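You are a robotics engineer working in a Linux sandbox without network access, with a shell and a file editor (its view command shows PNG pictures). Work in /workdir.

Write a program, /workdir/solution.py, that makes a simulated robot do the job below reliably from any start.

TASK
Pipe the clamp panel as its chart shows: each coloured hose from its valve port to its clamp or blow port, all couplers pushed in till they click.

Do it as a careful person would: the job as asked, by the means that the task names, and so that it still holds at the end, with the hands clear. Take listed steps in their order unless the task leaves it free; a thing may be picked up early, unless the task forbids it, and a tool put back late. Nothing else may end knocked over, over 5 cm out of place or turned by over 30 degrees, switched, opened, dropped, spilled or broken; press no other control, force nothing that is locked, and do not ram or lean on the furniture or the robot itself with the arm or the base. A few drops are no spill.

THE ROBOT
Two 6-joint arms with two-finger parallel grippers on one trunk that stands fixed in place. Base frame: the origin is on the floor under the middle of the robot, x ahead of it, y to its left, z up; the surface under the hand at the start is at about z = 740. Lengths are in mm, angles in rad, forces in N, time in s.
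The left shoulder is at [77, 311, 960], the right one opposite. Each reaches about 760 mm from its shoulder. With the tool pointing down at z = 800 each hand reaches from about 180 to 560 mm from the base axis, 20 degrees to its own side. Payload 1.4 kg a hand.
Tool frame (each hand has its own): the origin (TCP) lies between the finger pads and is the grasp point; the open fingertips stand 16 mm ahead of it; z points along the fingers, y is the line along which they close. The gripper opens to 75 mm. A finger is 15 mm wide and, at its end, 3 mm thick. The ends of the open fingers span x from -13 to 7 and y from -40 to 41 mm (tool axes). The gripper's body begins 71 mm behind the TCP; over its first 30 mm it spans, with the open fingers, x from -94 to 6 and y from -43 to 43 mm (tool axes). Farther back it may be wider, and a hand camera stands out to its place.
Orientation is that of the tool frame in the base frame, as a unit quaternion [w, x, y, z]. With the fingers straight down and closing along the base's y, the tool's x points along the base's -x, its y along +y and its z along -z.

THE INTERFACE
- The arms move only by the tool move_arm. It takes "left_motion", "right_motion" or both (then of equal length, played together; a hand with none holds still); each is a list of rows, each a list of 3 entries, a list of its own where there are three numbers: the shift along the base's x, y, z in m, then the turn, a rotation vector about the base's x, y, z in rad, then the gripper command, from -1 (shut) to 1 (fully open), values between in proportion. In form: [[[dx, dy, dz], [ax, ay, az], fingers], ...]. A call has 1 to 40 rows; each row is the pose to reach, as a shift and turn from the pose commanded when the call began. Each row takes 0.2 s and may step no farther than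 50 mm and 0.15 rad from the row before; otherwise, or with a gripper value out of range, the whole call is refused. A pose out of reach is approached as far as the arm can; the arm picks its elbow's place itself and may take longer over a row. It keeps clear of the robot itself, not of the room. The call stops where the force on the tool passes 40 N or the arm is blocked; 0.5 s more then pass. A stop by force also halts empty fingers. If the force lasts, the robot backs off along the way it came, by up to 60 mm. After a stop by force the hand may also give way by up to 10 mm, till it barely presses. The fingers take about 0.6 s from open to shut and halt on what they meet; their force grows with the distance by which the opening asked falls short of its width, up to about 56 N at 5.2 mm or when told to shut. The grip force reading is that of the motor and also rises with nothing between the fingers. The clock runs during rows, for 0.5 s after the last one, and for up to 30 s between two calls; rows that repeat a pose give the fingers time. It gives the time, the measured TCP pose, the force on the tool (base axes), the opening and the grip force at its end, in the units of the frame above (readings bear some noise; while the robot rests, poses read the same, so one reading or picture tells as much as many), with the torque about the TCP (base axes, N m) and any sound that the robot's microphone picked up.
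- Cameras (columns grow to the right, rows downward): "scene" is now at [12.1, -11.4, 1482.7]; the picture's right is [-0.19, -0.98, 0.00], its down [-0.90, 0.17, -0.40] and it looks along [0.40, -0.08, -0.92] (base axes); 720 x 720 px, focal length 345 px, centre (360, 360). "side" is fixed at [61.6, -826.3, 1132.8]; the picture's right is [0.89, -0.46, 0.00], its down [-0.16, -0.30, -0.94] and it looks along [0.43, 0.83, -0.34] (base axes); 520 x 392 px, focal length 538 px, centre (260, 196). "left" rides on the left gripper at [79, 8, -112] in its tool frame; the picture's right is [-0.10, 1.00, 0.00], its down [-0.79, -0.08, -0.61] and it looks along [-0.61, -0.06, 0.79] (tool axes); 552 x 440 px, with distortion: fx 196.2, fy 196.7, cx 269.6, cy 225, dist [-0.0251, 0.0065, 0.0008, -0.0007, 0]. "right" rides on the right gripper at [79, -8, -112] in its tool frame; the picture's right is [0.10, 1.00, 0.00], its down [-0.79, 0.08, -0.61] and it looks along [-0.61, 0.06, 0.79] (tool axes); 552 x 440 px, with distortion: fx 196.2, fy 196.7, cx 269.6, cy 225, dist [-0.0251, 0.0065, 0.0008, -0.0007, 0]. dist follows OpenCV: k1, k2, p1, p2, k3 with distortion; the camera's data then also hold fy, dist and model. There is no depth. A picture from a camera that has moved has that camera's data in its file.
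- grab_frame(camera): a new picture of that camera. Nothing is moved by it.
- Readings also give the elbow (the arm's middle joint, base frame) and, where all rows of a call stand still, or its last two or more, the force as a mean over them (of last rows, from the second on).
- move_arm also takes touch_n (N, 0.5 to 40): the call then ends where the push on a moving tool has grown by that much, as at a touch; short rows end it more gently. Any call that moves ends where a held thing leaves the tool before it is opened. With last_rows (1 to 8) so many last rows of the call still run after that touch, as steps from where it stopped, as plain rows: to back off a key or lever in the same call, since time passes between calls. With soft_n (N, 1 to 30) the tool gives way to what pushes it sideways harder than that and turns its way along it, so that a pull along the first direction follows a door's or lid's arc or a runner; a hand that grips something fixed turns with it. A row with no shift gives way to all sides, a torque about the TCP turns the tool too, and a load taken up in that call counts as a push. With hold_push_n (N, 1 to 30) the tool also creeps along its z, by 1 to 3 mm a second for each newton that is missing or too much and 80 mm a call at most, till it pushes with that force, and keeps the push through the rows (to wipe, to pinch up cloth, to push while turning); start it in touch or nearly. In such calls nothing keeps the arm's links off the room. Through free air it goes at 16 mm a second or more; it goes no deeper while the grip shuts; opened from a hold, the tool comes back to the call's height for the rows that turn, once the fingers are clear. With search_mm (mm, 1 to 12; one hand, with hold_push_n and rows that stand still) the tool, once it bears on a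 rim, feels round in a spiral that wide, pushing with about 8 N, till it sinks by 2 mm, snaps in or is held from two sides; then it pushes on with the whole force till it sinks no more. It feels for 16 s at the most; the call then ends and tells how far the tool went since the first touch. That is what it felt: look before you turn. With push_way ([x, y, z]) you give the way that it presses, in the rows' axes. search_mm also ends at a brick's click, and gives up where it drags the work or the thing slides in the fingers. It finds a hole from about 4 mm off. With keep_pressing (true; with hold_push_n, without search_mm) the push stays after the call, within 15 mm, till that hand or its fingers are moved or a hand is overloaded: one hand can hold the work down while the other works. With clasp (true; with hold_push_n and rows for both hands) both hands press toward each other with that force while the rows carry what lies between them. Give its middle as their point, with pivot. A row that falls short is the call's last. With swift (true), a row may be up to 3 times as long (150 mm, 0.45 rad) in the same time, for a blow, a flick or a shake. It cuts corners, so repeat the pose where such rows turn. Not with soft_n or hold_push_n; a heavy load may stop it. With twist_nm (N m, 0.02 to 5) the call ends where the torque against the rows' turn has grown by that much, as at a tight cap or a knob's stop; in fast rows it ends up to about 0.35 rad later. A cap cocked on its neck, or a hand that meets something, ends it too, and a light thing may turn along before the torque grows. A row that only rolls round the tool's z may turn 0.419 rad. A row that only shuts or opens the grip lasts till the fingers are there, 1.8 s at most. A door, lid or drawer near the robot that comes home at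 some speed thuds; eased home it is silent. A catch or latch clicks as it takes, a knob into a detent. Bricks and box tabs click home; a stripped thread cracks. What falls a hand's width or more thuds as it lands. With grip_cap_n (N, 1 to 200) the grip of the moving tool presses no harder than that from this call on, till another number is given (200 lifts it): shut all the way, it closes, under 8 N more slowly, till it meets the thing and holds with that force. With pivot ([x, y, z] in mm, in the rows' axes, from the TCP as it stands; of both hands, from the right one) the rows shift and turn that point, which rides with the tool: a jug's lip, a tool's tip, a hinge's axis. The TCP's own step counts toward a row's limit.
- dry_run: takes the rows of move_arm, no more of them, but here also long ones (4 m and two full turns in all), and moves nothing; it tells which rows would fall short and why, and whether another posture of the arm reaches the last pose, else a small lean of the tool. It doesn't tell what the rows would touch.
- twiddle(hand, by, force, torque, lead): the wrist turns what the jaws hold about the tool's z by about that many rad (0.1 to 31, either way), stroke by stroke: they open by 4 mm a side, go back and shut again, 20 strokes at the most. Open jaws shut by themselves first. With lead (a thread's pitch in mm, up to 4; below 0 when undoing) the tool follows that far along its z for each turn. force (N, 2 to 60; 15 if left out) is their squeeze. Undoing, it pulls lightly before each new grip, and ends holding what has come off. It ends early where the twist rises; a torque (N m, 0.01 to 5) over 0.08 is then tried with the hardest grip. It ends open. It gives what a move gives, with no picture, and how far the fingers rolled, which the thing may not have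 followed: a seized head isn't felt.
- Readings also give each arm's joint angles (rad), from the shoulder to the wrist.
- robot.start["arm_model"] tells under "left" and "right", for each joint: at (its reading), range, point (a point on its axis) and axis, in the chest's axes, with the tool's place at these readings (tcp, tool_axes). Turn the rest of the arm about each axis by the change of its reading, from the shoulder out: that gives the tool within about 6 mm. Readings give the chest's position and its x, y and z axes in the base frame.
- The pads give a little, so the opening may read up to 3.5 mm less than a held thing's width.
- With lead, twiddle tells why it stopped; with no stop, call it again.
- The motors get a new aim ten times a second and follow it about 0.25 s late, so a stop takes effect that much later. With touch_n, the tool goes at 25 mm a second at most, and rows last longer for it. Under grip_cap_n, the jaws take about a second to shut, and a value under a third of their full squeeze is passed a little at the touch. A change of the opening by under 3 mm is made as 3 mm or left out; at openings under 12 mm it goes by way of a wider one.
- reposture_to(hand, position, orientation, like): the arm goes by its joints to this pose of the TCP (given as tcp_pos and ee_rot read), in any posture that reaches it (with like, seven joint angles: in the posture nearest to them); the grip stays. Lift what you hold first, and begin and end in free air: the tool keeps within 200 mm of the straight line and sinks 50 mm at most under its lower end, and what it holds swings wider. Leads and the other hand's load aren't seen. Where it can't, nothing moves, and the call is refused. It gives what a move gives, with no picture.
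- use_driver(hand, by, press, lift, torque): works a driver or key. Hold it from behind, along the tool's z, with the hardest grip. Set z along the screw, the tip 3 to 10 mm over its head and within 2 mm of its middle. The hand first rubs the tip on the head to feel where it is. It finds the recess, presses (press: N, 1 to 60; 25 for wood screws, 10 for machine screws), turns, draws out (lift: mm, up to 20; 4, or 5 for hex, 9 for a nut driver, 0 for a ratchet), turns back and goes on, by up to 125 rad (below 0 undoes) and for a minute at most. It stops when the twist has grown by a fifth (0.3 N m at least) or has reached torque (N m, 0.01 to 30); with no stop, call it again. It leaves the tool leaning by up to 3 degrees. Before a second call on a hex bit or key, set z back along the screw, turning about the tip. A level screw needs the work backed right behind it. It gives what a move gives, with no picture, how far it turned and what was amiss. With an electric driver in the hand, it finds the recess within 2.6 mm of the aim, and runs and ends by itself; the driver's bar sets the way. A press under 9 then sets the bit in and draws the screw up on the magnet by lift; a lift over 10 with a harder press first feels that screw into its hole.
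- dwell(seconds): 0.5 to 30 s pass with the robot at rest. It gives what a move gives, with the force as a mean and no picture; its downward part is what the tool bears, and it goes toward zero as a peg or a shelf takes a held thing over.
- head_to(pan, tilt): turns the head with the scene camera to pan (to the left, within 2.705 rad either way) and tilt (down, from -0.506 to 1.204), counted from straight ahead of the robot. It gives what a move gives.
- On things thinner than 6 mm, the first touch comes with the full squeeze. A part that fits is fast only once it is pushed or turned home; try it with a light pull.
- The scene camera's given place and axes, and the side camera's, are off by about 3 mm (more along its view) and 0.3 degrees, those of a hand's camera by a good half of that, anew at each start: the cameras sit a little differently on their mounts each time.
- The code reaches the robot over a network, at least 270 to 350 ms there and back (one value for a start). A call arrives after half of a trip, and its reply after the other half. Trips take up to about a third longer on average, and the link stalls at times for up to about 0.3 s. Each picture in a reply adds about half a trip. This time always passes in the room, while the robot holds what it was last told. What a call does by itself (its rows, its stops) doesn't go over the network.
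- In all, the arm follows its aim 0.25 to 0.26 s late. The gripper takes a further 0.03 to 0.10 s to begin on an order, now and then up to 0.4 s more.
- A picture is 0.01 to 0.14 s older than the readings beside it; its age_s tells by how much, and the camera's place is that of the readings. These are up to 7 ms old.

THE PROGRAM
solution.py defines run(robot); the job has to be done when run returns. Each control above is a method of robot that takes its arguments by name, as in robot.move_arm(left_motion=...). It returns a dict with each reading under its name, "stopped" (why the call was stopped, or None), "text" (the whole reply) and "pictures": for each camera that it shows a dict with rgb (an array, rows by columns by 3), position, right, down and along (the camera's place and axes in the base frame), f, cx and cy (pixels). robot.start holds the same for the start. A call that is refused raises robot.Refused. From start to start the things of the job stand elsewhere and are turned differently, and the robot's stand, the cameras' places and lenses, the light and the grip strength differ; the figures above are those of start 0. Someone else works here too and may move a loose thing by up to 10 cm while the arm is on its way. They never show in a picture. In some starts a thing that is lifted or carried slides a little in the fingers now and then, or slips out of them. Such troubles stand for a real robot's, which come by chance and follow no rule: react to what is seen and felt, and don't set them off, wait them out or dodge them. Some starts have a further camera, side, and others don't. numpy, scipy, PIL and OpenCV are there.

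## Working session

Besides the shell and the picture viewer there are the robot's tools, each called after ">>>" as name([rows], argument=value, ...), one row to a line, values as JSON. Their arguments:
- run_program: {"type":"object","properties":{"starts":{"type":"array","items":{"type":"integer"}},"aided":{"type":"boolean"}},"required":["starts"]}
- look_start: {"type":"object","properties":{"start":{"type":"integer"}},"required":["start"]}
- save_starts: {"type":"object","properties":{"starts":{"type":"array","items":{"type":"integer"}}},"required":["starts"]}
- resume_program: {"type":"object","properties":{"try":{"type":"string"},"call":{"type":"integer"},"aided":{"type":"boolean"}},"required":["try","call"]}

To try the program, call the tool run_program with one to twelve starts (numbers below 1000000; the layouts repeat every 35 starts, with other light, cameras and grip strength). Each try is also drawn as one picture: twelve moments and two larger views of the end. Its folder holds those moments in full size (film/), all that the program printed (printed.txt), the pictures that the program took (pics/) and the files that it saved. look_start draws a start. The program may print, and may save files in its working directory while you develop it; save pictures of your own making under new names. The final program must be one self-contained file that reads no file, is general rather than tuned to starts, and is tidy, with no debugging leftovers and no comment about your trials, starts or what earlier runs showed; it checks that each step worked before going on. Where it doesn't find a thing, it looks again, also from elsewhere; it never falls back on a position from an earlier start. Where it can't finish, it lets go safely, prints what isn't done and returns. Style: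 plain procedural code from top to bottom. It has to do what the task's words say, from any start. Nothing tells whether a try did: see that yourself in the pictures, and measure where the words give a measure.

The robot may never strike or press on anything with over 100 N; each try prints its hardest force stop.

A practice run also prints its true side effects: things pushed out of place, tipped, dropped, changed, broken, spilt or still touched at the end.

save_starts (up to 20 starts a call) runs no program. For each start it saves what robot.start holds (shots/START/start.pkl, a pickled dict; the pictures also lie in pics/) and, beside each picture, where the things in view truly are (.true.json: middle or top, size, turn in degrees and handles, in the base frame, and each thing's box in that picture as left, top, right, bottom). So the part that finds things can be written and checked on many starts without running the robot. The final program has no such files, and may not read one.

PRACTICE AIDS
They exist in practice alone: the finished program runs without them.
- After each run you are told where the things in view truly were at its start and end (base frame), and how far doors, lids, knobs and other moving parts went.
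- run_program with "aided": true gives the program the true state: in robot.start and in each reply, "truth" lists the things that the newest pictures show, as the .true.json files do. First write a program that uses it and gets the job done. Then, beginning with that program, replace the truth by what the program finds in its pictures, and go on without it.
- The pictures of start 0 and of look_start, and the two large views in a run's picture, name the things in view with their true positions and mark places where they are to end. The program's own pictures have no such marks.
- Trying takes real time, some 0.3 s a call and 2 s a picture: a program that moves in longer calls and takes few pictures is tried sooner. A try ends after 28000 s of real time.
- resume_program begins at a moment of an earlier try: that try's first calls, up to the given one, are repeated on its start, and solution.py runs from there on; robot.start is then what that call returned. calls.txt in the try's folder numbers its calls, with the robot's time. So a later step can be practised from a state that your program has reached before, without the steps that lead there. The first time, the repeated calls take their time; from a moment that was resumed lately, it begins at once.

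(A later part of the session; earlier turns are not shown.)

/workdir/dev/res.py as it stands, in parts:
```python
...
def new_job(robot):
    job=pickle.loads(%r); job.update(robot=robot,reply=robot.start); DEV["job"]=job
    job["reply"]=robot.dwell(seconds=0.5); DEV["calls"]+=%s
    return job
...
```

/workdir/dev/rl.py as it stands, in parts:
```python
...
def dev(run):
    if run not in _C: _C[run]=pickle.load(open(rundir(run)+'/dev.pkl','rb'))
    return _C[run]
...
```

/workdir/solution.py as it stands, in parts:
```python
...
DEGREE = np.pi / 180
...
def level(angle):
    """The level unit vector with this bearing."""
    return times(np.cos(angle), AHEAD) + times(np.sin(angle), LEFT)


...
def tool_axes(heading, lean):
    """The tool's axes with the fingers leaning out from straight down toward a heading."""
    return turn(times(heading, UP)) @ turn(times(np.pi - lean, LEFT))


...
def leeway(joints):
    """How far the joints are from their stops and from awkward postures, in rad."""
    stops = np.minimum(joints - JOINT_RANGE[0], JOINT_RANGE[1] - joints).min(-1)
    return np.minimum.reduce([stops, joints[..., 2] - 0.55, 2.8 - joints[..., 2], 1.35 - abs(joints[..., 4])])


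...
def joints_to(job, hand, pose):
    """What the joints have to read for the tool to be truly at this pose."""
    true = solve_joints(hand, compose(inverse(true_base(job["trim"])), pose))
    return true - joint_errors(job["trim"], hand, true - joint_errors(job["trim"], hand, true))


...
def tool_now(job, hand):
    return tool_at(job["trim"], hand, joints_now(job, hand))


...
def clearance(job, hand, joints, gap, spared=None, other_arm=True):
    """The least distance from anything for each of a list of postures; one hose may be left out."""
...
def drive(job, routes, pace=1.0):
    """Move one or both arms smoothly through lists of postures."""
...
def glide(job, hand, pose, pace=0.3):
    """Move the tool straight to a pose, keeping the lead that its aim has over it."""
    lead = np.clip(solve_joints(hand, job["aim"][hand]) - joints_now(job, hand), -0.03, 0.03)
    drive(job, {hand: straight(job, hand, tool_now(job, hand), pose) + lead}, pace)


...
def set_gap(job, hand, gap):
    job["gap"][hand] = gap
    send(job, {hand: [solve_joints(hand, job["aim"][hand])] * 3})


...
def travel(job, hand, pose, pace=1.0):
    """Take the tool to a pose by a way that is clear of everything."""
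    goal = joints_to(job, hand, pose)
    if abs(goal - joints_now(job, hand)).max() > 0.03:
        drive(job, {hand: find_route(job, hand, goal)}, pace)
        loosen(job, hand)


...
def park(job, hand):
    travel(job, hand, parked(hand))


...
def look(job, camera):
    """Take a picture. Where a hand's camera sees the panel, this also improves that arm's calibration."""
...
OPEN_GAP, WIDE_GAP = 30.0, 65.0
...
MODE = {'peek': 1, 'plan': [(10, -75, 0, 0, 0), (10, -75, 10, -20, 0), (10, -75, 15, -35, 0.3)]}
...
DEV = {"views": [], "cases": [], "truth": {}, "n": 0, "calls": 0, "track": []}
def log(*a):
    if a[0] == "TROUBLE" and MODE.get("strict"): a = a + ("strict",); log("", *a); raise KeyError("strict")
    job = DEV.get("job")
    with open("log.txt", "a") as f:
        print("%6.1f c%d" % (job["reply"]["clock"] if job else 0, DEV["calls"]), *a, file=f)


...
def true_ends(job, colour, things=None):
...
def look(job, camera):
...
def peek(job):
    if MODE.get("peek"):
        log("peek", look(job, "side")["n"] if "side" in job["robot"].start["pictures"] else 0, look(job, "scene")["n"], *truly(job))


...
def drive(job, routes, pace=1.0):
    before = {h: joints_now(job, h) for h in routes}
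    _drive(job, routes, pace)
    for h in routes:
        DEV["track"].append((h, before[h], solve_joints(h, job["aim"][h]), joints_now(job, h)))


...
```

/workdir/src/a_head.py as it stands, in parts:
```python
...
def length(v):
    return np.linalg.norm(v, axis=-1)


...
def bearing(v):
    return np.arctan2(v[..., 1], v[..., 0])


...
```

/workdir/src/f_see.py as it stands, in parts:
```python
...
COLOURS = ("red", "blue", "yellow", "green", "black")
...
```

```bash
cd /workdir; cat src/f_see.py src/z_dev.py
```

```text
# ---------------------------------------------------------------- finding couplers in pictures

COLOURS = ("red", "blue", "yellow", "green", "black")
# Hue and least saturation; brass looks like the yellow hose.
TINTS = {"red": (2, 0.3), "blue": (217, 0.26), "yellow": (42, 0.4), "green": (130, 0.2)}
STEEL, BRASS, RUBBER = range(3)
MIDDLE, COLLAR_TOP, SLEEVE, RADIUS = 18.0, 18.6, 29.0, 7.8
# Spots on a coupler's edges: the part inside, the distance from the tip, the radius, the angle round
# from the camera's side, which way is outward (0 sideways, 1 toward the hose, -1 toward the tip), weight.
EDGES = np.array(
    [(STEEL, z, 3.7, angle, 0, 0.7) for z in (2, 4.5, 9, 11.5) for angle in (-90, 90)] + [(STEEL, 0.5, 3.0, 0, -1, 0.7)]
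    + [(BRASS, z, RADIUS, angle, 0, 2.0) for z in (15, 17) for angle in (-90, 90)]
    + [(part, z, RADIUS, angle, way, 1.0) for part, z, way in ((BRASS, 13.5, -1), (BRASS, COLLAR_TOP, 1), (RUBBER, COLLAR_TOP, -1))
       for angle in (-50, -32, -12, 12, 32, 50)]
    + [(RUBBER, z, RADIUS, angle, 0, 1.0) for z in (21, 24, 27, 30, 33, 36) for angle in (-90, 90)]
    + [(RUBBER, 38.8, RADIUS, angle, 1, 1.0) for angle in (-56, 56)]
    + [(RUBBER, z, radius, angle, 0, 0.8) for z, radius in ((44.5, 4.4), (50, 3.0), (56, 3.0)) for angle in (-90, 90)])
# Spots inside it: the part, the distance from the tip, the angle round from the camera's side.
INSIDE = np.array([(BRASS, 16, angle) for angle in (-50, -30, -10, 10, 30, 50)]
                  + [(RUBBER, z, angle) for z in (22, 28, 34) for angle in (-40, 0, 40)])
# In the panel's frame: where couplers are sought, the valves' black coils, and places from which a hand looks.
WORK_AREA = ((-260, -480, 0), (218, 520, 120))
COIL_ROW = ((78, -120, 0), (135, 120, 120))
LOOKOUTS = [(20, 275, 255, -75, 3), (30, 350, 240, -70, -5), (20, 130, 270, -70, 0)]


def ramp(values, zero, one):
    return np.clip((values - zero) / (one - zero), 0, 1)


def likeness(rgb, colour):
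    """How much each pixel looks like a colour, from 0 to 1."""
    hue, saturation, value = cv2.split(cv2.cvtColor(rgb, cv2.COLOR_RGB2HSV))
    saturation = saturation * value / (value + 6)
    if colour == "steel":
        return ramp(value, 15, 45) * ramp(saturation, 0.6, 0.35)
    if colour == "black":
        return ramp(value, 125, 45) * ramp(saturation, 0.42, 0.18)
    middle, least = TINTS[colour]
    return ramp(abs((hue - middle + 180) % 360 - 180), 30, 14) * ramp(saturation, least, least + 0.3)


def tinted(view, colour, target=None):
    """The view with the layers that a coupler of one colour near a target is matched against."""
    rgb = cv2.GaussianBlur(view["rgb"], (0, 0), 0.5)
    seen = 1 - hidden_pixels(view, target).astype(np.float32)
    seen[[0, -1]] = seen[:, [0, -1]] = 0
    brass = likeness(rgb, "yellow")
    brass = np.maximum(brass, ramp(rgb[..., 0], 150, 220) * ramp(warmth(rgb), 0.04, 0.15) * cv2.dilate(brass, np.ones((7, 7))))
    return dict(view, shades=np.sqrt(rgb + 4), parts=np.dstack([likeness(rgb, "steel"), brass, likeness(rgb, colour), seen]),
                trust=np.array([1.0, 1.0, 0.5 if colour == "black" else 1.0]))


def coupler_pixels(view, guesses, z, front, side):
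    """For each guess of a coupler's middle and axis, the pixels of spots so far from its tip, toward the camera and aside."""
    middles, axes = guesses[:, :3], unit(guesses[:, 3:])
    sides = unit(np.cross(axes, view["pose"][0] - middles))
    frames = np.stack([axes, np.cross(sides, axes), sides, middles - view["pose"][0]], 1) @ view["pose"][1] @ view["matrix"].T
    points = np.stack(np.broadcast_arrays(np.subtract(z, MIDDLE), front, side, 1), -1).astype(np.float32) @ frames.astype(np.float32)
    return points[..., :2] / np.maximum(points[..., 2:], 5)


def close_scores(view, guesses):
    """How well the edges and colours in a view fit each guess: about 0.2 to 0.6 for a true one."""
    part, z, radius, angle, way, weight = EDGES.T
    on_far_rim = way * (z != COLLAR_TOP) * dot(guesses[:, 3:], view["pose"][0] - guesses[:, :3])[:, None] > 0
    edges = coupler_pixels(view, guesses, z, np.where(on_far_rim, -radius, radius) * np.cos(angle * DEGREE), radius * np.sin(angle * DEGREE))
    along = unit(np.diff(coupler_pixels(view, guesses, (10, 30), 0, 0), axis=1))
    across = unit(np.diff(coupler_pixels(view, guesses, MIDDLE, 0, (-7, 7)), axis=1))
    outward = times(way, along) + times((way == 0) * np.sign(angle), across)
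    inner, outer = sample(view["parts"], edges - 1.6 * outward), sample(view["parts"], edges + 1.1 * outward)
    contrast = length(sample(view["shades"], edges - 0.9 * outward) - sample(view["shades"], edges + 0.9 * outward))
    own = (slice(None), np.arange(len(EDGES)), part.astype(int))
    marks = (inner[own] * (0.35 * (1 - outer[own]) + 0.9 * contrast / (contrast + 3)) - 0.2) * inner[..., 3] * outer[..., 3]
    weight = weight * view["trust"][own[2]]
    part, z, angle = INSIDE.T
    inside = sample(view["parts"], coupler_pixels(view, guesses, z, RADIUS * np.cos(angle * DEGREE), RADIUS * np.sin(angle * DEGREE)))
    filling = (inside[:, np.arange(len(INSIDE)), part] - 0.6) * inside[..., 3]
    return (marks @ weight + filling @ view["trust"][part]) / weight.sum()


def far_scores(view, guesses):
    """How much each guess looks like the thick end of a thin hose, from 0 to about 1."""
    def bars(z, radius, offset):
        sides = offset[..., None] + (-radius - 4, -0.45 * radius, 0.45 * radius, radius + 4)
        tints = sample(view["slim"], coupler_pixels(view, guesses, np.broadcast_to(z[:, None], sides.shape).ravel(), 0, sides.ravel()))
        left, inner, other, right = np.moveaxis(tints.reshape(-1, *sides.shape), -1, 0)
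        return np.maximum(np.minimum(inner, other) - 0.7 * np.maximum(left, right) - 0.3 * np.minimum(left, right), 0).mean(-1).max(-1)

    runs = np.arange(6, 60, 9.0)
    sleeve = bars(np.array([22.0, 28.0, 34.0]), 8.5, np.zeros((1, 3)))
    hose = bars(44 + runs, 2.0, np.outer(np.linspace(-1, 1, 9) ** 3 + np.linspace(-1, 1, 9), runs ** 2 / 280))
    beyond = sample(view["slim"], coupler_pixels(view, guesses, (2, 7, 2, 7, -5), 0, (-6, -6, 6, 6, 0))).mean(1)
    collar = sample(view["parts"], coupler_pixels(view, guesses, 16, 6.5, (-4, 0, 4)))[..., BRASS].mean(1)
    return sleeve ** 0.6 * (hose + 0.02) ** 0.6 * (1 - beyond) * (1 + 0.4 * collar)


def best_fits(view, guesses, rate, count):
    """Improve the best distinct guesses by random steps. Returns them and their scores, best first.

    rate(trials, origins) scores trials, given the guesses that they began as.
    """
    scores = np.concatenate([rate(some, some) for some in np.array_split(guesses, len(guesses) // 2000 + 1)])
    chosen = []
    while len(chosen) < count and scores.max() > -np.inf:
        chosen.append(guesses[scores.argmax()])
        aside = np.cross(guesses[:, :3] - chosen[-1][:3], unit(chosen[-1][:3] - view["pose"][0]))
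        scores[(length(aside) < 5) & (length(guesses[:, 3:] - chosen[-1][3:]) < 0.5)] = -np.inf
    fits, origins = np.array(chosen), np.repeat(chosen, 40, 0)
    for size in np.geomspace(2.0, 0.2, 12):
        steps = RANDOM.normal(0, size, (len(fits), 40, 6)) * (1, 1, 1, 0.06, 0.06, 0.06)
        steps[..., :3] += times(RANDOM.normal(0, 2 * size, steps.shape[:2]), unit(fits[:, None, :3] - view["pose"][0]))
        steps[:, 0] = 0
        trials = (fits[:, None] + steps).reshape(-1, 6)
        trials[:, 3:] = unit(trials[:, 3:])
        scores = rate(trials, origins).reshape(-1, 40)
        fits = trials.reshape(-1, 40, 6)[np.arange(len(fits)), scores.argmax(1)]
    order = np.argsort(-scores.max(1))
    return fits[order], scores.max(1)[order]


def as_guess(coupler):
    return np.r_[to_base(coupler, MIDDLE * UP), coupler[1][:, 2]]


def as_coupler(guess):
    return coupler_pose(guess[:3] - MIDDLE * unit(guess[3:]), guess[3:])


def spread_of(place, tilt, way=np.zeros(3)):
    """The covariance of a guess that is so unsure in place and tilt, and besides along one way."""
    return np.diag(np.repeat((place, tilt), 3)) ** 2 + np.pad(np.outer(way, way), (0, 3))


def refine(views, guess, spread, noises, least):
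    """Fit a coupler in each view and join what they tell; noises says by how many mm each view may be off.

    Returns the better guess, its covariance and each view's score.
    """
    sightings, scores = {}, np.zeros(len(views))

    def joined():
        doubt = np.linalg.inv(np.linalg.inv(spread) + sum(weight for _, weight in sightings.values()))
        return guess + doubt @ sum((weight @ (fit - guess) for fit, weight in sightings.values()), np.zeros(6)), doubt

    for k in 2 * list(range(len(views))):
        sightings.pop(k, None)
        expected, doubt = joined()
        root = np.linalg.cholesky(doubt + spread_of(1.5 + noises[k], 0.03))
        whiten = np.linalg.inv(root)
        guesses = expected + RANDOM.normal(size=(2500, 6)) @ root.T * RANDOM.uniform(0.4, 1.7, (2500, 1))
        fits, marks = best_fits(views[k], guesses, lambda trials, _: close_scores(views[k], trials) - 0.005 * length((trials - expected) @ whiten.T) ** 2, 5)
        scores[k] = marks[0]
        if marks[0] > least:
            sight = unit(fits[0, :3] - views[k]["pose"][0])
            side = unit(np.cross(sight, fits[0, 3:]))
            rows = np.array([np.r_[side / noises[k], 0, 0, 0], np.r_[np.cross(side, sight) / (noises[k] + 0.4), 0, 0, 0],
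                             np.r_[0, 0, 0, side * min(100 * marks[0], 35)]])
            sightings[k] = fits[0], rows.T @ rows
    return *joined(), scores


def slimmed(view, colour, distance):
    """The view with one more layer: what has this colour and, at this distance, is no wider than a coupler."""
    view = tinted(view, colour)
    rubber, seen = view["parts"][..., RUBBER], view["parts"][..., 3]
    disc = cv2.getStructuringElement(cv2.MORPH_ELLIPSE, (int(30 * view["matrix"][0, 0] / distance) | 1,) * 2)
    if colour == "black":
        shade = view["shades"].max(2)
        slim = np.sqrt(rubber) * ramp(cv2.morphologyEx(shade, cv2.MORPH_CLOSE, disc) / shade, 1.08, 1.4)
    else:
        slim = np.sqrt(cv2.morphologyEx(rubber, cv2.MORPH_TOPHAT, disc))
    thick = ramp(cv2.GaussianBlur(slim * seen, (0, 0), len(disc) / 10), 0.35, 0.8).astype(float) + 1e-9
    return dict(view, slim=slim * seen, chance=thick.ravel() / thick.sum())


def sleeve_of(guesses):
    return guesses[..., :3] + (SLEEVE - MIDDLE) * guesses[..., 3:]


def search(views, lodge):
    """The likeliest couplers anywhere in some views, best first, each with its score in every view.

    lodge(eye, rays) gives places and axes that sleeves on these rays might have.
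    """
    def guesses_on(view, sights):
        sleeves, axes = lodge(view["pose"][0], sights)
        return np.c_[sleeves - (SLEEVE - MIDDLE) * axes, axes][:12000]

    def rating(some):
        return lambda trials, origins: (sum(far_scores(view, trials) for view in some)
                                        - 0.01 * length((trials - origins) / np.repeat((5.0, 0.2), 3)) ** 2)

    leads = []
    for view in views:
        rows, cols = np.unravel_index(RANDOM.choice(view["slim"].size, 60000, p=view["chance"]), view["slim"].shape)
        guesses = guesses_on(view, rays(view, np.c_[cols, rows]))
        if len(guesses):
            fits = best_fits(view, guesses, rating([view]), 20)[0][:10]
            leads += [fits, guesses_on(view, np.tile(unit(sleeve_of(fits) - view["pose"][0]), (1000, 1)))]
    found = []
    for fit in best_fits(views[0], np.concatenate(leads), rating(views), 20)[0] if leads else ():
        if all(length(np.cross(sleeve_of(fit - other), unit(other[:3] - view["pose"][0]))) > 15 for other, _ in found for view in views):
            found.append((fit, np.array([far_scores(view, fit[None])[0] for view in views])))
    return found


def rested(guess, reach):
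    """The coupler of a guess, laid flat on the table if its sleeve is no farther than reach above it."""
    if (guess[2] + np.array([-4.0, 20.0]) * guess[5]).max() < TABLE_Z + RADIUS + reach:
        guess = np.r_[guess[:2], TABLE_Z + RADIUS, guess[3:5], 0.0]
    return as_coupler(guess)


def resting_ends(job, colour, views):
    """The couplers of a hose that rest on the bench: two that lie, or one that stands while the other is plugged."""
    plugged = job["ends"][colour][:job["plugged"][colour]]

    def lodge(eye, sights):
        rises = RANDOM.uniform(0.0, 1.0, len(sights)) ** (0.7 if plugged else 6) * (90 if plugged else 40) * DEGREE
        axes = times(np.cos(rises), level(RANDOM.uniform(-np.pi, np.pi, len(sights)))) + times(np.sin(rises), UP)
        heights = TABLE_Z + 8 + 22 * np.sin(rises) + np.maximum(RANDOM.uniform(-60, 50, len(sights)), 0)
        places = eye + times((heights - eye[2]) / np.minimum(sights[:, 2], -0.05), sights)
        local = to_local(job["panel"], places)
        fit = (box_distance(local, [WORK_AREA]) < 0) & (box_distance(local, [COIL_ROW]) > 0)
        fit &= abs(np.minimum(bench_distance(job, places) - 8, bench_distance(job, places - 27 * axes) - 2)) < 7
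        for end in plugged:
            fit &= (length(np.cross(to_base(end, 40 * UP) - eye, sights)) > 30) & (length(places - end[0]) < 300)
        return places[fit], axes[fit]

    found = search([slimmed(view, colour, 0.85 * (view["pose"][0][2] - TABLE_Z)) for view in views], lodge)
    log("   found", colour, *[(to_local(job["panel"], f[:3]).round(), (s * 100).round()) for f, s in found[:3]])  # DEV
    return [rested(fit, 8.0) for fit, scores in found if scores.max() > 0.65 or scores.sum() > 0.45 * (len(views) + 0.3)][:2 - len(plugged)]


def survey(job, colour):
    """Find the couplers that are not plugged. The hands look from more and more places till one hose's are found."""
    views = [look(job, "scene")]
    wanted = 2 - job["plugged"][colour]
    ends = resting_ends(job, colour, views) or job["ends"][colour][job["plugged"][colour]:]
    hands = HANDS[::-1] if ends and to_local(job["panel"], ends[0][0])[1] < 0 else HANDS
    for count, (hand, place) in enumerate((hand, place) for hand in hands for place in LOOKOUTS):
        travel(job, hand, shifted(pose_by_panel(job, hand, *place), RANDOM.uniform(-12, 12, 3)))
        views.append(look(job, hand))
        ends = resting_ends(job, colour, views)
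        if len(ends) == wanted or count == len(LOOKOUTS) - 1:
            park(job, hand)
        if len(ends) == wanted:
            break
    park(job, hand)
    case(job, "survey", colour, views, job["panel"])  # DEV
    for other in COLOURS:
        done = job["plugged"][other]
        if other == colour:
            job["ends"][other][done:] = ends
        elif done < 2:
            job["ends"][other][done:] = resting_ends(job, other, views) or job["ends"][other][done:]
    if not ends:
        raise RuntimeError(f"no free {colour} coupler is in sight")


def hanging_end(job, colour, held, views):
    """The coupler that hangs from a held one, or None."""
    def lodge(eye, sights):
        places = eye + times(dot(held[0] - 80 * UP - eye, sights) + RANDOM.uniform(-220, 220, len(sights)), sights)
        out, down = length((places - held[0])[:, :2]), held[0][2] - places[:, 2]
        fit = (out < 210) & (down > -50) & (down < 210) & (np.hypot(out, down) > 55) & (dot(places - eye, sights) > 80)
        return places[fit], unit(UP + RANDOM.normal(0, 0.17, (fit.sum(), 3)))

    found = search([slimmed(view, colour, 0.8 * length(held[0] - 80 * UP - view["pose"][0])) for view in views], lodge)
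    log("   hanging", colour, *[(to_local(held, f[:3]).round(), (s * 100).round()) for f, s in found[:3]])  # DEV
    return as_coupler(found[0][0]) if found and np.sort(found[0][1])[-2] > 0.35 else None


def find_hanging(job, colour, holder):
    """Find the free end of a hose that a hand holds up, with the head's and both hands' cameras."""
    other = OTHER[holder]
    for x, y, z, heading, lean in ((330, 170, 1100, -70, 60), (400, 210, 1060, -80, 65), (290, 230, 1080, -50, 45)):
        travel(job, other, (np.array([x, y * SIDE[other], z]), tool_axes(heading * SIDE[other] * DEGREE, lean * DEGREE)))
        job["reply"] = job["robot"].dwell(seconds=1.0)
        views = [look(job, camera) for camera in ("scene", *HANDS)]
        end = hanging_end(job, colour, held_now(job, holder), views)
        case(job, "hang", colour, views, shifted(held_now(job, holder), -150 * UP), holder, end)  # DEV
        if end:
            return end
    raise RuntimeError(f"the {colour} hose's hanging end isn't in sight")


def measure_coupler(job, colour, views, end):
    """A free coupler's pose from near views; the last of them counts most."""
    noises = [2.0] * (len(views) - 1) + [0.5]
    guess, _, scores = refine([tinted(view, colour) for view in views], as_guess(end), spread_of(7.0, 0.2), noises, 0.12)
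    case(job, "free", colour, views, end, None, as_coupler(guess), scores)  # DEV
    if scores.min() < 0.12:
        raise RuntimeError(f"the {colour} coupler isn't where it was seen")
    return rested(guess, 3.0 if len(views) == 1 else 0.8)


def anchored(job, view, port):
    """A view that showed too few of the panel's marks, with its camera shifted so that at least one port fits."""
    for place, pixel, fit, _ in () if view["sure"] else match_marks(view, job["panel"], 14):
        peak = length(place - port) < 10 and peak_near(fit, (0, 0), 14)
        if peak:
            eye = place - length(place - view["pose"][0]) * rays(view, pixel + peak[0])
            return dict(view, pose=(eye, view["pose"][1]), sure=True)
    return view


def measure_held(job, colour, views, held, port):
    """A held coupler's pose near a port, from its own hand's view and a watcher's, and whether each of them told."""
    views = [anchored(job, tinted(view, colour, to_base(held, SLEEVE * UP)), port) for view in views]
    axes = np.kron(np.eye(2), held[1])
    spread = axes @ np.diag([4.5, 1.5, 4.5, 0.06, 0.03, 0.001]) ** 2 @ axes.T
    guess, _, scores = refine(views, as_guess(held), spread, [0.5 if view["sure"] else 2.5 for view in views], 0.06)
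    tip, axis = as_coupler(guess)[0], unit(guess[3:])
    job["scores"] = scores  # DEV
    return (tip, turn(np.cross(held[1][:, 2], axis)) @ held[1]), [score > 0.06 and view["sure"] for score, view in zip(scores, views)]


def read_chart(job, view):
    """The colours that the chart shows for the valve ports and for the clamp ports, each from the left, or None."""
    patch = np.stack(combinations([0], np.arange(-15, 16, 1.5), np.arange(-12, 13, 3)), -1)
    rows = []
    for line_ends in CHART_LINE_ENDS:
        pixels = project(view, to_base(compose(job["panel"], CHART), line_ends[:, None] + patch))
        shares = np.stack([sample(likeness(view["rgb"], colour), pixels).mean(1) for colour in COLOURS], 1)
        ports, picks = linear_sum_assignment(-shares)
        log("chart", picks, shares[ports, picks] * 100)  # DEV
        if shares[ports, picks].min() < 0.06:
            return None
        rows.append([COLOURS[k] for k in picks])
    return rows




# ================================================================ development only
import pickle, time, traceback
np.set_printoptions(precision=1, suppress=True, linewidth=200)
DEV = {"views": [], "cases": [], "truth": {}, "n": 0, "calls": 0, "track": []}


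def log(*a):
    if a[0] == "TROUBLE" and MODE.get("strict"): a = a + ("strict",); log("", *a); raise KeyError("strict")
    job = DEV.get("job")
    with open("log.txt", "a") as f:
        print("%6.1f c%d" % (job["reply"]["clock"] if job else 0, DEV["calls"]), *a, file=f)


class Spy:
    def __init__(self, robot):
        self.robot = robot; self.start = robot.start; self.Refused = robot.Refused

    def __getattr__(self, name):
        def call(**kw):
            r = getattr(self.robot, name)(**kw)
            DEV["calls"] += 1
            if r.get("truth") is not None:
                DEV["now"] = r["truth"]
            if r.get("heard") or r.get("stopped"):
                log("   !", r.get("heard"), r.get("stopped"))
            if name == "move_arm":
                extra = [l for l in r["text"].split("\n") if not l.startswith(("left_", "right_", "chest", "head", "clock", "heard", "stopped", "stops so far")) and "joints allow" not in l]
                if extra: log("   text", extra)
            return r
        return call


def true_panel(job):
    p = job["panel"][0]
    return np.array([round(p[0] / 50) * 50, round((p[1] + 10) / 50) * 50 - 10, 740.0]), np.eye(3)


def true_ends(job, colour, things=None):
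    things = things or DEV.get("now") or []
    hose = [t for t in things if t["name"] == colour + " air hose"]
    out = []
    for t in things:
        if t["name"] == colour + " coupler" and hose:
            c = np.array(t["centre"]); corners = np.array(hose[0]["corners"])
            a = unit(corners[length(corners - c).argmin()] - c)
            tilt = np.radians(t["tilt"])
            a = np.r_[unit(a[:2] + 1e-6) * np.sin(tilt), abs(np.cos(tilt)) * (1 if a[2] >= 0 else -1)]
            y = unit(np.cross(UP + 1e-3 * AHEAD, a))
            out.append(compose(job["panel"], compose(inverse(true_panel(job)), (c - 20 * a, np.c_[np.cross(y, a), y, a]))))
    return out


_look = look
def look(job, camera):
    DEV["job"] = job
    view = _look(job, camera)
    DEV["n"] += 1
    view.update(n=DEV["n"], camera=camera, truth=DEV.get("now"), call=DEV["calls"])
    DEV["views"].append({k: v for k, v in view.items() if k not in ("rgb", "hidden")})
    if camera in HANDS:
        d = view.get("dbg"); s = step_between(view["expected"], view["pose"])
        log("   look", DEV["n"], camera, view["sure"], d and "%d/%d" % (d[2].sum(), d[3]), s[:3], np.degrees(s[3:]).round(1))
    return view


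def peek(job):
    if MODE.get("peek"):
        log("peek", look(job, "side")["n"] if "side" in job["robot"].start["pictures"] else 0, look(job, "scene")["n"], *truly(job))


def truly(job):
    c = DEV.get("colour")
    return [(to_local(job["panel"], e[0]).round(), (e[1][:, 2] * 10).round()) for e in true_ends(job, c)] if c else []


def note_push(job, hand, port, force, reached):
    me = held_now(job, hand)
    t = min([t for t in DEV.get("now") or [] if "coupler" in t["name"]], key=lambda t: length(t["centre"] - me[0]), default=None)
    tr = t and (to_base(job["panel"], to_local(true_panel(job), t["centre"])) - port - 20 * UP, t["tilt"])
    log("   push", force, "reached %.1f" % reached, (me[0] - port)[:2], "true", tr, "F", job["reply"][hand + "_force"])


_drive = drive
def drive(job, routes, pace=1.0):
    before = {h: joints_now(job, h) for h in routes}
    _drive(job, routes, pace)
    for h in routes:
        DEV["track"].append((h, before[h], solve_joints(h, job["aim"][h]), joints_now(job, h)))


def traced(f):
    def g(job, *a, **k):
        log(f.__name__, *[x for x in a if isinstance(x, str)])
        DEV.setdefault("states", {}).setdefault(DEV["calls"], pickle.dumps({k: v for k, v in job.items() if k not in ("robot", "reply")}))
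        t = time.process_time(); r = f(job, *a, **k)
        return r
    return g


def nearest_true(job, colour, guess, views):
    ends = [e for v in views for e in true_ends(job, colour, v["truth"])]
    if not ends: return None
    e = min(ends[::-1], key=lambda e: length(e[0] - guess[0]))
    w = np.cross(guess[1][:, 2], e[1][:, 2])
    return e[0], turn(unit(w) * np.arctan2(length(w), guess[1][:, 2] @ e[1][:, 2])) @ guess[1]


def case(job, kind, colour, views, guess, hand=None, got=None, scores=0, told=""):
    true = nearest_true(job, colour, got or guess, views)
    DEV["cases"].append(dict(kind=kind, colour=colour, views=[v["n"] for v in views], guess=guess, true=true, hand=hand, got=got, scores=scores,
                             tool=hand and tool_now(job, hand), ends={c: list(e) for c, e in job["ends"].items()}, plugged=dict(job["plugged"])))
    if got:
        at = UP * (0 if kind == "held" else 28)
        d = lambda a, b: "%s%s" % (to_local(a, to_base(b, at)) - at, np.degrees(b[1][:, 2] @ a[1])[:2].round().astype(int))
        log("   case", kind, [v["n"] for v in views], (np.array(scores) * 100).astype(int), *[int(t) for t in told], "moved", d(guess, got), "ERR", true and d(got, true))


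_pipe_hose = pipe_hose
def pipe_hose(job, colour, *a):
    DEV.setdefault("states", {})[DEV["calls"]] = pickle.dumps({k: v for k, v in job.items() if k not in ("robot", "reply")})
    DEV["colour"] = colour
    log("STEP", colour, job["plugged"][colour], *truly(job))
    if MODE.get("until") == (colour, job["plugged"][colour]):
        peek(job); raise KeyError("until")
    _pipe_hose(job, colour, *a)

for _n in "take pick_up hold_up hand_over let_go bring_first_end bring_second_end swing_out plug push_home lay_down".split():
    globals()[_n] = traced(globals()[_n])

_run = run
def run(robot):
    try:
        _run(Spy(robot))
    except Exception:
        log(traceback.format_exc()); print(traceback.format_exc()[-200:])
    job = DEV.pop("job")
    DEV["state"] = {k: v for k, v in job.items() if k not in ("robot", "reply")}
    pickle.dump(DEV, open("dev.pkl", "wb"))
    print("plugged", job["plugged"], "clock", job["reply"]["clock"])
```

```bash
cd /workdir/dev; cat build.py res.py x_sw.py lg lq ls_ pk.py rl.py; ls ../runs; cat ../runs/042*/printed.txt | tail -30
```

```text
#!/usr/bin/env python3
"""build.py [final | key=value ...]"""
import sys,glob
def source(final=False,mode=None):
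    s=''
    for f in sorted(glob.glob('/workdir/src/[a-y]_*.py')): s+=open(f).read()
    if final: return ''.join(l for l in s.splitlines(True) if not l.rstrip().endswith('# DEV'))
    return s+'\nMODE = %r\n'%(mode or {})+open('/workdir/src/z_dev.py').read()
if __name__=='__main__':
    a=sys.argv[1:]
    s=source(True) if a==['final'] else source(False,{k:eval(v) for k,v in (x.split('=') for x in a)})
    compile(s,'solution.py','exec'); open('/workdir/solution.py','w').write(s); print(len(s.splitlines()),'lines')
#!/usr/bin/env python3
"""res.py RUN CALL [k=v..] : build a solution that resumes with the state that RUN had at that STEP"""
import sys,pickle
from build import source
from mv import rundir
st=pickle.load(open(rundir(sys.argv[1])+'/dev.pkl','rb'))['states'][int(sys.argv[2])]
s=source(False,{k:eval(v) for k,v in (x.split('=') for x in sys.argv[3:])})
s+='''
def get_ready(job): pass
def new_job(robot):
    job=pickle.loads(%r); job.update(robot=robot,reply=robot.start); DEV["job"]=job
    job["reply"]=robot.dwell(seconds=0.5); DEV["calls"]+=%s
    return job
'''%(st,sys.argv[2])
open('/workdir/solution.py','w').write(s)

def _run(robot):
    job = new_job(robot); hand, colour = "right", "green"
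    DEV["colour"] = colour
    for k, end, dr, dz, pitch in MODE["plan"]:
        look(job, "scene")
        plugged = job["ends"][colour][0]
        free = max(true_ends(job, colour), key=lambda e: length(e[0] - plugged[0]))
        job["ends"][colour][1:] = [free]
        line = hose_line(plugged, free); crest = line[k]
        log("top true", [t["top_z"] for t in DEV["now"] if t["name"] == "green air hose"], line[:, 2].max() + 3, crest)
        start = bearing((plugged[0] - free[0]) @ job["panel"][1]); end = bearing(-level(end * DEGREE))
        radius = length((crest - plugged[0])[:2])
        def pose(part, out, rise, lean):
            heading = start + part * (end - start) + bearing(job["panel"][1][:, 0])
            return np.r_[plugged[0][:2], crest[2] + rise] - (radius + out) * level(heading), tool_axes(heading, lean)
        job["gap"][hand] = 40.0
        travel(job, hand, pose(0, 0, 70, 0))
        glide(job, hand, pose(0, 0, 0, 0))
        set_gap(job, hand, 4.5)
        log("   grip hose", job["reply"][hand + "_finger_gap"], job["reply"][hand + "_gripper_force"], radius)
        for st in [(0.3, 0, 5, 0), (0.6, 0, 5, 0), (1, 0, 5, 0), (1, dr, dz, pitch)]:
            j = joints_to(job, hand, pose(*st)); drive(job, {hand: [j]}, 0.3)
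            log("st", leeway(j).round(2), (tool_now(job, hand)[0] - pose(*st)[0]).round())
        peek(job); look(job, hand)
        set_gap(job, hand, OPEN_GAP)
        glide(job, hand, pose(1, 0, 70, 0))
        park(job, hand)
        peek(job)
        free = max(true_ends(job, colour), key=lambda e: length(e[0] - plugged[0]))
        log("RESULT", np.degrees(bearing(free[0] - plugged[0])).round(), length((free[0] - plugged[0])[:2]).round())
#!/bin/bash
# lg RUN[.START] [tail]
d=$(cd /workdir/dev; python3 -c "from mv import rundir; print(rundir('$1'))")
grep -v "stops so far\|look .*True\|^  *File\|^    \|viewpoint\|case survey" $d/log.txt | sed 's/array//g' | cut -c1-220 | tail -${2:-100}
#!/bin/bash
/workdir/dev/lg $1 3000 | grep -v "look \|push 1 \|push 8\|snap\|let_go\|push_home\| route\|bring_\| take \|pick_up" | sed 's/, dtype=float32//g; s/\.\([],]\)/\1/g; s/  */ /g; s/[(),]//g; s/\[ /[/g; s/^ *[0-9.]* //' | cut -c1-170 | tail -${2:-300}
#!/bin/bash
/workdir/dev/lg $1 3000 | grep "TROUBLE\|first \[\|STEP\|grip\|text\|Error\|lay_down\|swing" | cut -c1-130
from ds import *
a=sys.argv; ims=[]
P=np.array(eval(a[4]),float); half=float(a[5]) if len(a)>5 else 170
for n in ids(a[2]):
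    v=getview(a[1],n); im=crop(v,P,half,int(a[6]) if len(a)>6 else 400,0.55) if v['camera'] in('scene','side') else cv2.resize((255*(v['rgb']/255)**.6).astype(np.uint8)[:,56:496],(int(a[6]) if len(a)>6 else 400,)*2)
    cv2.putText(im,'%d %s'%(n,v['camera']),(4,16),0,0.55,(255,255,0),1,cv2.LINE_AA); ims.append(im)
show(ims,int(a[3]))
import sys,time,glob,pickle,json,os
from build import source
from mv import tile,rundir,ids
exec(compile(source(False,{}).split('\nMODE =')[0],'src','exec'))
np.set_printoptions(precision=1,suppress=True,linewidth=220)
def log(*a): print(*a)
def peek(job): pass
_C={}
def dev(run):
    if run not in _C: _C[run]=pickle.load(open(rundir(run)+'/dev.pkl','rb'))
    return _C[run]
def getview(run,n):
    m=dev(run)['views'][n-1]; f=sorted([g for g in glob.glob(rundir(run)+'/pics/*.png') if '/000_' not in g],key=lambda g:int(os.path.basename(g).split('_')[0]))[n-1-len(dev(run)['views'])][:-4]; assert f.endswith(m['camera'])
    pic=json.load(open(f+'.json')); pic['rgb']=cv2.imread(f+'.png')[:,:,::-1]
    v=make_view(pic); v.update(m); return v
def show(ims,cols): cv2.imwrite('/workdir/view/a.png',tile([np.clip(i,0,255).astype(np.uint8) for i in ims],cols)[:,:,::-1])
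if __name__=='__main__':
    a=sys.argv; ims=[]
    for n in ids(a[2]):
        v=getview(a[1],n); im=(255*(v['rgb']/255)**.75).astype(np.uint8)
        if im.shape[0]==720: im=cv2.resize(im[215:465,203:517],(552,440),interpolation=cv2.INTER_CUBIC)
        z=float(a[4]) if len(a)>4 else 1; im=cv2.resize(im,None,fx=z,fy=z,interpolation=cv2.INTER_AREA if z<1 else cv2.INTER_CUBIC)
        cv2.putText(im,'%d %s'%(n,v['camera']),(4,16),0,0.55,(255,255,0),1,cv2.LINE_AA); ims.append(im)
    show(ims,int(a[3]))
def case(*a): pass
003_start12
004_start12
005_start12
006_start12
007_start12
008_start12
009_start12
010_start12
011_start12
011_start19
011_start26
012_start12
013_start12
014_start12
015_start12
016_start12
017_start12
018_start12
019_start12
020_start12
021_start12
022_start12
023_start12
024_start12
025_start12
026_start12
027_start12
028_start12
029_start12
030_start30
030_start31
030_start6
030_start8
031_start41
031_start43
031_start65
032_start65
033_start8
034_start41
035_start41
035_start65
036_start41
037_start41
038_start41
039_start41
040_start41
041_start41
042_start41
plugged {'red': 0, 'blue': 2, 'yellow': 2, 'green': 1, 'black': 0} clock 696.1
```

```bash
cd /workdir/dev; ./lg 42 60; sed -i 's/glide(job, hand, pose(0, 0, 0, 0))/glide(job, hand, pose(0, 0, 0, 0))/; s/crest = line\[k\]/crest = line[k] - MODE.get("deep", 14) * UP/' x_sw.py; python3 res.py 40 266 peek=1 'plan=[(12,-105,0,0,0),(12,-90,15,-10,0)]'; cat x_sw.py >> ../solution.py
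```

```text
 603.7 c268 top true [862.0] 871.6586073667274 [ 371.  -133.8  867.9]
 611.6 c271    grip hose 3.8 0.0 60.03021619589071
 614.6 c272 st 0.48 [ 0.  0. -0.]
 617.9 c273 st 0.47 [ 1. -0.  0.]
 621.5 c274 st 0.46 [ 0. -0.  1.]
 623.2 c275 st 0.47 [ 0. -1.  1.]
 623.2 c276 peek 0 2 (([ 70., -45.,  34.]), ([ 0., -0., 10.])) (([ -42., -159.,    0.]), ([-2.,  4.,  9.]))
 633.1 c281 peek 0 4 (([ 70., -45.,  34.]), ([ 0., -0., 10.])) (([ -42., -159.,    0.]), ([-2.,  4.,  9.]))
 633.1 c281 RESULT -135.0 160.0
 633.1 c282 top true [862.0] 871.6586073667274 [ 371.  -133.8  867.9]
 641.6 c285    grip hose 3.8 0.0 60.03021619589071
 644.6 c286 st 0.48 [ 0. -0. -0.]
 647.8 c287 st 0.47 [-0. -1.  0.]
 651.5 c288 st 0.46 [-0. -1. -0.]
 653.5 c289 st 0.55 [-0. -1.  0.]
 653.5 c290 peek 0 6 (([ 70., -45.,  34.]), ([ 0., -0., 10.])) (([ -42., -159.,    0.]), ([-2.,  4.,  9.]))
 663.9 c295 peek 0 8 (([ 70., -45.,  34.]), ([ 0., -0., 10.])) (([ -42., -159.,    0.]), ([-2.,  4.,  9.]))
 663.9 c295 RESULT -135.0 160.0
 663.9 c296 top true [862.0] 871.6586073667274 [ 371.  -133.8  867.9]
 672.3 c299    grip hose 3.8 0.0 60.03021619589071
 675.4 c300 st 0.48 [ 0. -0. -0.]
 678.6 c301 st 0.47 [1. 0. 1.]
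 682.3 c302 st 0.46 [ 0. -1.  0.]
 685.6 c303 st 0.56 [ 0. -1.  1.]
 685.6 c304 peek 0 10 (([ 70., -45.,  34.]), ([ 0., -0., 10.])) (([ -42., -159.,    0.]), ([-2.,  4.,  9.]))
 696.1 c309 peek 0 12 (([ 70., -45.,  34.]), ([ 0., -0., 10.])) (([ -42., -159.,    0.]), ([-2.,  4.,  9.]))
 696.1 c309 RESULT -135.0 160.0
```

>>> resume_program(try="040_start41", call=266, aided=true)

```text
start 41: the program ran to its end; ended at 658 s after 29 calls; force stops 0; side effects: none; picture: runs/043_start41/film.png
truly, at the start (base frame, mm): red air hose middle [354.0, -354.0, 745.0]; red coupler middle [494.0, -362.0, 748.0], turned -95.0 degrees; red coupler middle [215.0, -337.0, 748.0], turned -95.0 degrees; blue air hose middle [373.0, 140.0, 745.0]; blue coupler middle [513.0, 133.0, 748.0], turned -91.0 degrees; blue coupler middle [233.0, 138.0, 748.0], turned -91.0 degrees; yellow air hose middle [361.0, -274.0, 745.0]; yellow coupler middle [501.0, -277.0, 748.0], turned -93.0 degrees; yellow coupler middle [222.0, -262.0, 748.0], turned -93.0 degrees; green air hose middle [451.0, 246.0, 748.0]; green coupler middle [583.0, 199.0, 748.0], turned -105.0 degrees; green coupler middle [320.0, 297.0, 748.0], turned -116.0 degrees; black air hose middle [407.0, 230.0, 745.0]; black coupler middle [538.0, 280.0, 748.0], turned -65.0 degrees; black coupler middle [276.0, 180.0, 748.0], turned -72.0 degrees; black knurled nut middle [370.0, -505.0, 748.0], turned -90.0 degrees
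truly, at the end (base frame, mm): red air hose middle [354.0, -354.0, 745.0]; red coupler middle [494.0, -362.0, 748.0], turned -95.0 degrees; red coupler middle [215.0, -337.0, 748.0], turned -95.0 degrees; blue air hose middle [346.0, -12.0, 861.0]; blue coupler middle [420.0, -15.0, 794.0], turned -139.0 degrees; blue coupler middle [280.0, -2.0, 794.0], turned 138.0 degrees; yellow air hose middle [348.0, -57.0, 863.0]; yellow coupler middle [280.0, -60.0, 794.0], turned 4.0 degrees; yellow coupler middle [420.0, -60.0, 795.0], turned 22.0 degrees; green air hose middle [352.0, -139.0, 834.0]; green coupler middle [420.0, -105.0, 794.0], turned -93.0 degrees; green coupler middle [303.0, -210.0, 758.0], turned -38.0 degrees; black air hose middle [407.0, 230.0, 745.0]; black coupler middle [538.0, 280.0, 748.0], turned -65.0 degrees; black coupler middle [276.0, 180.0, 748.0], turned -72.0 degrees; black knurled nut middle [290.0, -505.0, 748.0], turned -90.0 degrees
plugged {'red': 0, 'blue': 2, 'yellow': 2, 'green': 1, 'black': 0} clock 657.6
```

```bash
cd /workdir/dev; ./lg 43 60; python3 pk.py 43 2,3,4,6,7,8 3 "(350,-170,790)" 190 450
```

```text
 603.7 c268 top true [862.0] 871.6586073667274 [ 354.1 -143.3  849.1]
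 611.4 c271    grip hose 3.8 0.0 79.41449067573396
 613.6 c272 st 0.58 [1. 1. 0.]
 615.9 c273 st 0.57 [ 1. -1.  0.]
 618.5 c274 st 0.56 [ 0. -0.  0.]
 620.2 c275 st 0.58 [ 0. -0.  1.]
 620.2 c276 peek 0 2 (([ 70., -45.,  34.]), ([ 0., -0., 10.])) (([ -42., -159.,    0.]), ([-2.,  4.,  9.]))
 629.4 c281 peek 0 4 (([ 70., -45.,  34.]), ([ 0., -0., 10.])) (([ -42., -159.,    0.]), ([-2.,  4.,  9.]))
 629.4 c281 RESULT -135.0 160.0
 629.4 c282 top true [862.0] 871.6586073667274 [ 354.1 -143.3  849.1]
 637.6 c285    grip hose 3.8 0.0 79.41449067573396
 640.3 c286 st 0.58 [ 1. -0. -0.]
 642.9 c287 st 0.57 [-0.  1.  0.]
 646.0 c288 st 0.55 [ 1. -0.  0.]
 647.8 c289 st 0.61 [ 0. -1.  1.]
 647.8 c290 peek 0 6 (([ 70., -45.,  34.]), ([ 0., -0., 10.])) (([ -44., -159.,    0.]), ([-2.,  4.,  9.]))
 657.6 c295 peek 0 8 (([ 70., -45.,  34.]), ([ 0., -0., 10.])) (([ -44., -159.,    0.]), ([-2.,  4.,  9.]))
 657.6 c295 RESULT -135.0 161.0
```

View /workdir/view/a.png

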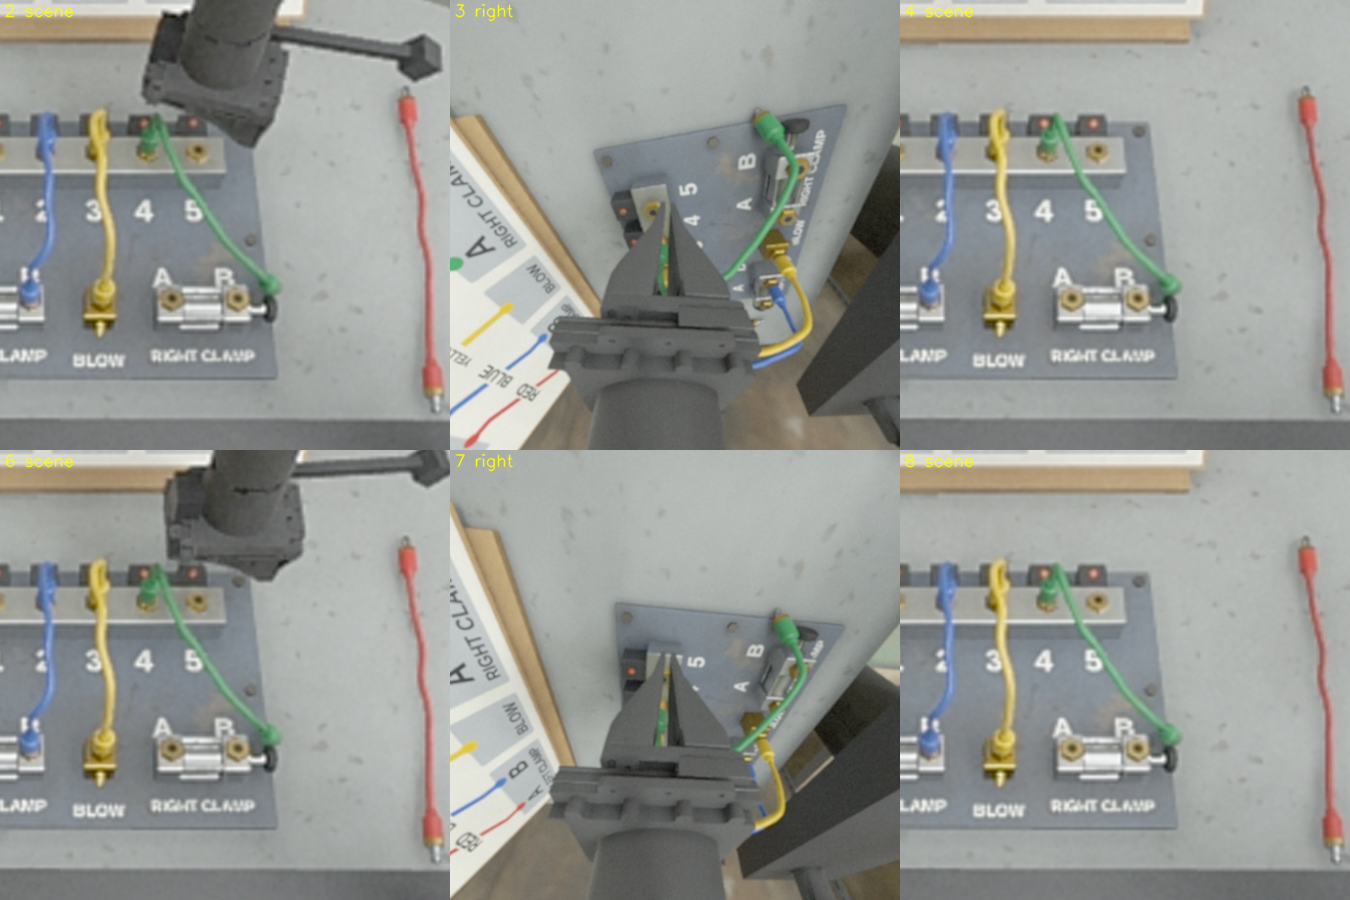

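```bash
cd /workdir/dev; cat > t_shape.py <<'E'
from rl import *
import sys
for run in sys.argv[1:]:
    D=dev(run); seen=set()
    for v in D['views']:
        T=v['truth'] or []
        for c in COLOURS:
            cs=[t for t in T if t['name']==c+' coupler']; h=[t for t in T if t['name']==c+' air hose']
            if len(cs)==2 and h:
                cs.sort(key=lambda t:-t['centre'][0])
                z=[abs(t['centre'][2]-794)<1.5 and t['tilt']<6 for t in cs]
                if z[0] and cs[1]['centre'][2]<790:
                    key=(c,tuple((np.array(cs[1]['centre'])/8).round()))
                    if key in seen: continue
                    seen.add(key)
                    P=np.array(h[0]['corners']); p=np.array(cs[0]['centre'])
                    if length(P[0]-p)>length(P[-1]-p): P=P[::-1]
                    d=P-p; e=np.array(cs[1]['centre'])-p
                    print(run,'c%d'%v['call'],c,'free r %.0f b %.0f z %.0f tilt %.0f'%(length(e[:2]),np.degrees(bearing(e)),cs[1]['centre'][2],cs[1]['tilt']))
                    print('   r',length(d[:,:2]).round().astype(int)); print('   z',P[:,2].round().astype(int)); print('   b',np.degrees(bearing(d)).round().astype(int))
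E
python3 t_shape.py 43 35.41 35.65 2>&1 | cut -c1-200 | head -100
```

```text
43 c268 green free r 156 b -138 z 758 tilt 28
   r [  3   1 153 148]
   z [847 818 779 805]
   b [ 162    0 -142 -147]
35.41 c88 blue free r 172 b 93 z 759 tilt 18
   r [164   1   1 170]
   z [809 818 818 782]
   b [88  0  0 91]
35.41 c129 yellow free r 195 b 114 z 755 tilt 45
   r [179   1   1 179]
   z [772 819 819 772]
   b [114 -90 -90 114]
35.41 c258 green free r 152 b -142 z 768 tilt 10
   r [  0   0 150 150]
   z [818 818 791 791]
   b [   0    0 -141 -141]
35.41 c269 green free r 161 b -124 z 760 tilt 14
   r [  1   1 155 155]
   z [819 819 783 783]
   b [ -90  -90 -124 -124]
35.41 c383 black free r 141 b -160 z 783 tilt 11
   r [  1   1 144 144]
   z [818 818 828 806]
   b [   0    0 -158 -158]
35.41 c400 black free r 160 b -154 z 752 tilt 60
   r [  2   2 134 145]
   z [847 833 777 764]
   b [  27   27 -143 -148]
35.41 c489 black free r 159 b -154 z 752 tilt 60
   r [  1   1 134 145]
   z [847 833 777 764]
   b [  45   45 -143 -148]
35.65 c87 blue free r 173 b 92 z 759 tilt 17
   r [163   1   1 170]
   z [809 818 818 782]
   b [ 87 -45 -45  90]
35.65 c129 yellow free r 194 b 116 z 755 tilt 45
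   r [178   1   1 178]
   z [772 818 818 772]
   b [116 -45 -45 116]
35.65 c258 green free r 151 b -143 z 768 tilt 8
   r [  1   1 149 149]
   z [819 819 792 792]
   b [  90   90 -142 -142]
35.65 c269 green free r 156 b -122 z 760 tilt 13
   r [  1   1 151 151]
   z [819 819 783 783]
   b [ -90  -90 -124 -124]
35.65 c369 black free r 134 b -162 z 768 tilt 8
   r [  1   1 138 138]
   z [818 818 799 806]
   b [   0    0 -161 -161]
35.65 c411 black free r 158 b -140 z 759 tilt 19
   r [  2   2 150 150]
   z [818 818 782 782]
   b [   0    0 -139 -139]
35.65 c423 black free r 164 b -108 z 758 tilt 28
   r [  1   1 155 155]
   z [818 818 779 779]
   b [ -45  -45 -110 -110]
35.65 c538 red free r 159 b 137 z 759 tilt 16
   r [153   1   1 153]
   z [783 818 818 783]
   b [136   0   0 136]
35.65 c549 red free r 162 b 110 z 759 tilt 18
   r [156   0   0 156]
   z [782 818 818 782]
   b [111   0   0 111]
```

```bash
cd /workdir/dev; cat > x_sw.py <<'E'

def _run(robot):
    job = new_job(robot); hand, colour = MODE.get("hand", "right"), MODE.get("colour", "green")
    DEV["colour"] = colour
    for radius, z, end, lift, lean in MODE["plan"]:
        look(job, "scene")
        plugged = job["ends"][colour][0]
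        free = max(true_ends(job, colour), key=lambda e: length(e[0] - plugged[0]))
        job["ends"][colour][1:] = [free]
        log("true", [(t["top_z"], t["centre"]) for t in DEV["now"] if t["name"] == colour + " air hose"])
        start = bearing(-level(MODE["from"] * DEGREE)); MODE["from"] = end * 0.5 + MODE["from"] * 0.5; end = bearing(-level(end * DEGREE))
        def pose(part, rise, lean):
            heading = start + part * (end - start) + bearing(job["panel"][1][:, 0])
            return np.r_[plugged[0][:2], z + rise] - radius * level(heading), tool_axes(heading, lean)
        job["gap"][hand] = 50.0
        travel(job, hand, pose(0, 90, 0))
        log("room", clearance(job, hand, joints_to(job, hand, pose(0, 0, 0)), 50, colour))
        glide(job, hand, pose(0, 0, 0))
        set_gap(job, hand, 4.5)
        log("   grip hose", job["reply"][hand + "_finger_gap"], job["reply"][hand + "_gripper_force"], radius)
        for st in [(0, lift, lean), (0.5, lift, lean), (1, lift, lean), (1, 0, 0)]:
            j = joints_to(job, hand, pose(*st)); drive(job, {hand: [j]}, 0.3)
            log("st", leeway(j).round(2), (tool_now(job, hand)[0] - pose(*st)[0]).round(), job["reply"][hand + "_force"])
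        peek(job); look(job, hand)
        set_gap(job, hand, OPEN_GAP)
        glide(job, hand, pose(1, 90, 0))
        park(job, hand)
        peek(job)
        free = max(true_ends(job, colour), key=lambda e: length(e[0] - plugged[0]))
        log("RESULT", np.degrees(bearing(free[0] - plugged[0])).round(), length((free[0] - plugged[0])[:2]).round())
E
python3 res.py 40 266 peek=1 from=-150 'plan=[(85,825,-100,15,-0.15),(85,825,-85,15,-0.15)]'; cat x_sw.py >> ../solution.py
```

```text
(no output)
```

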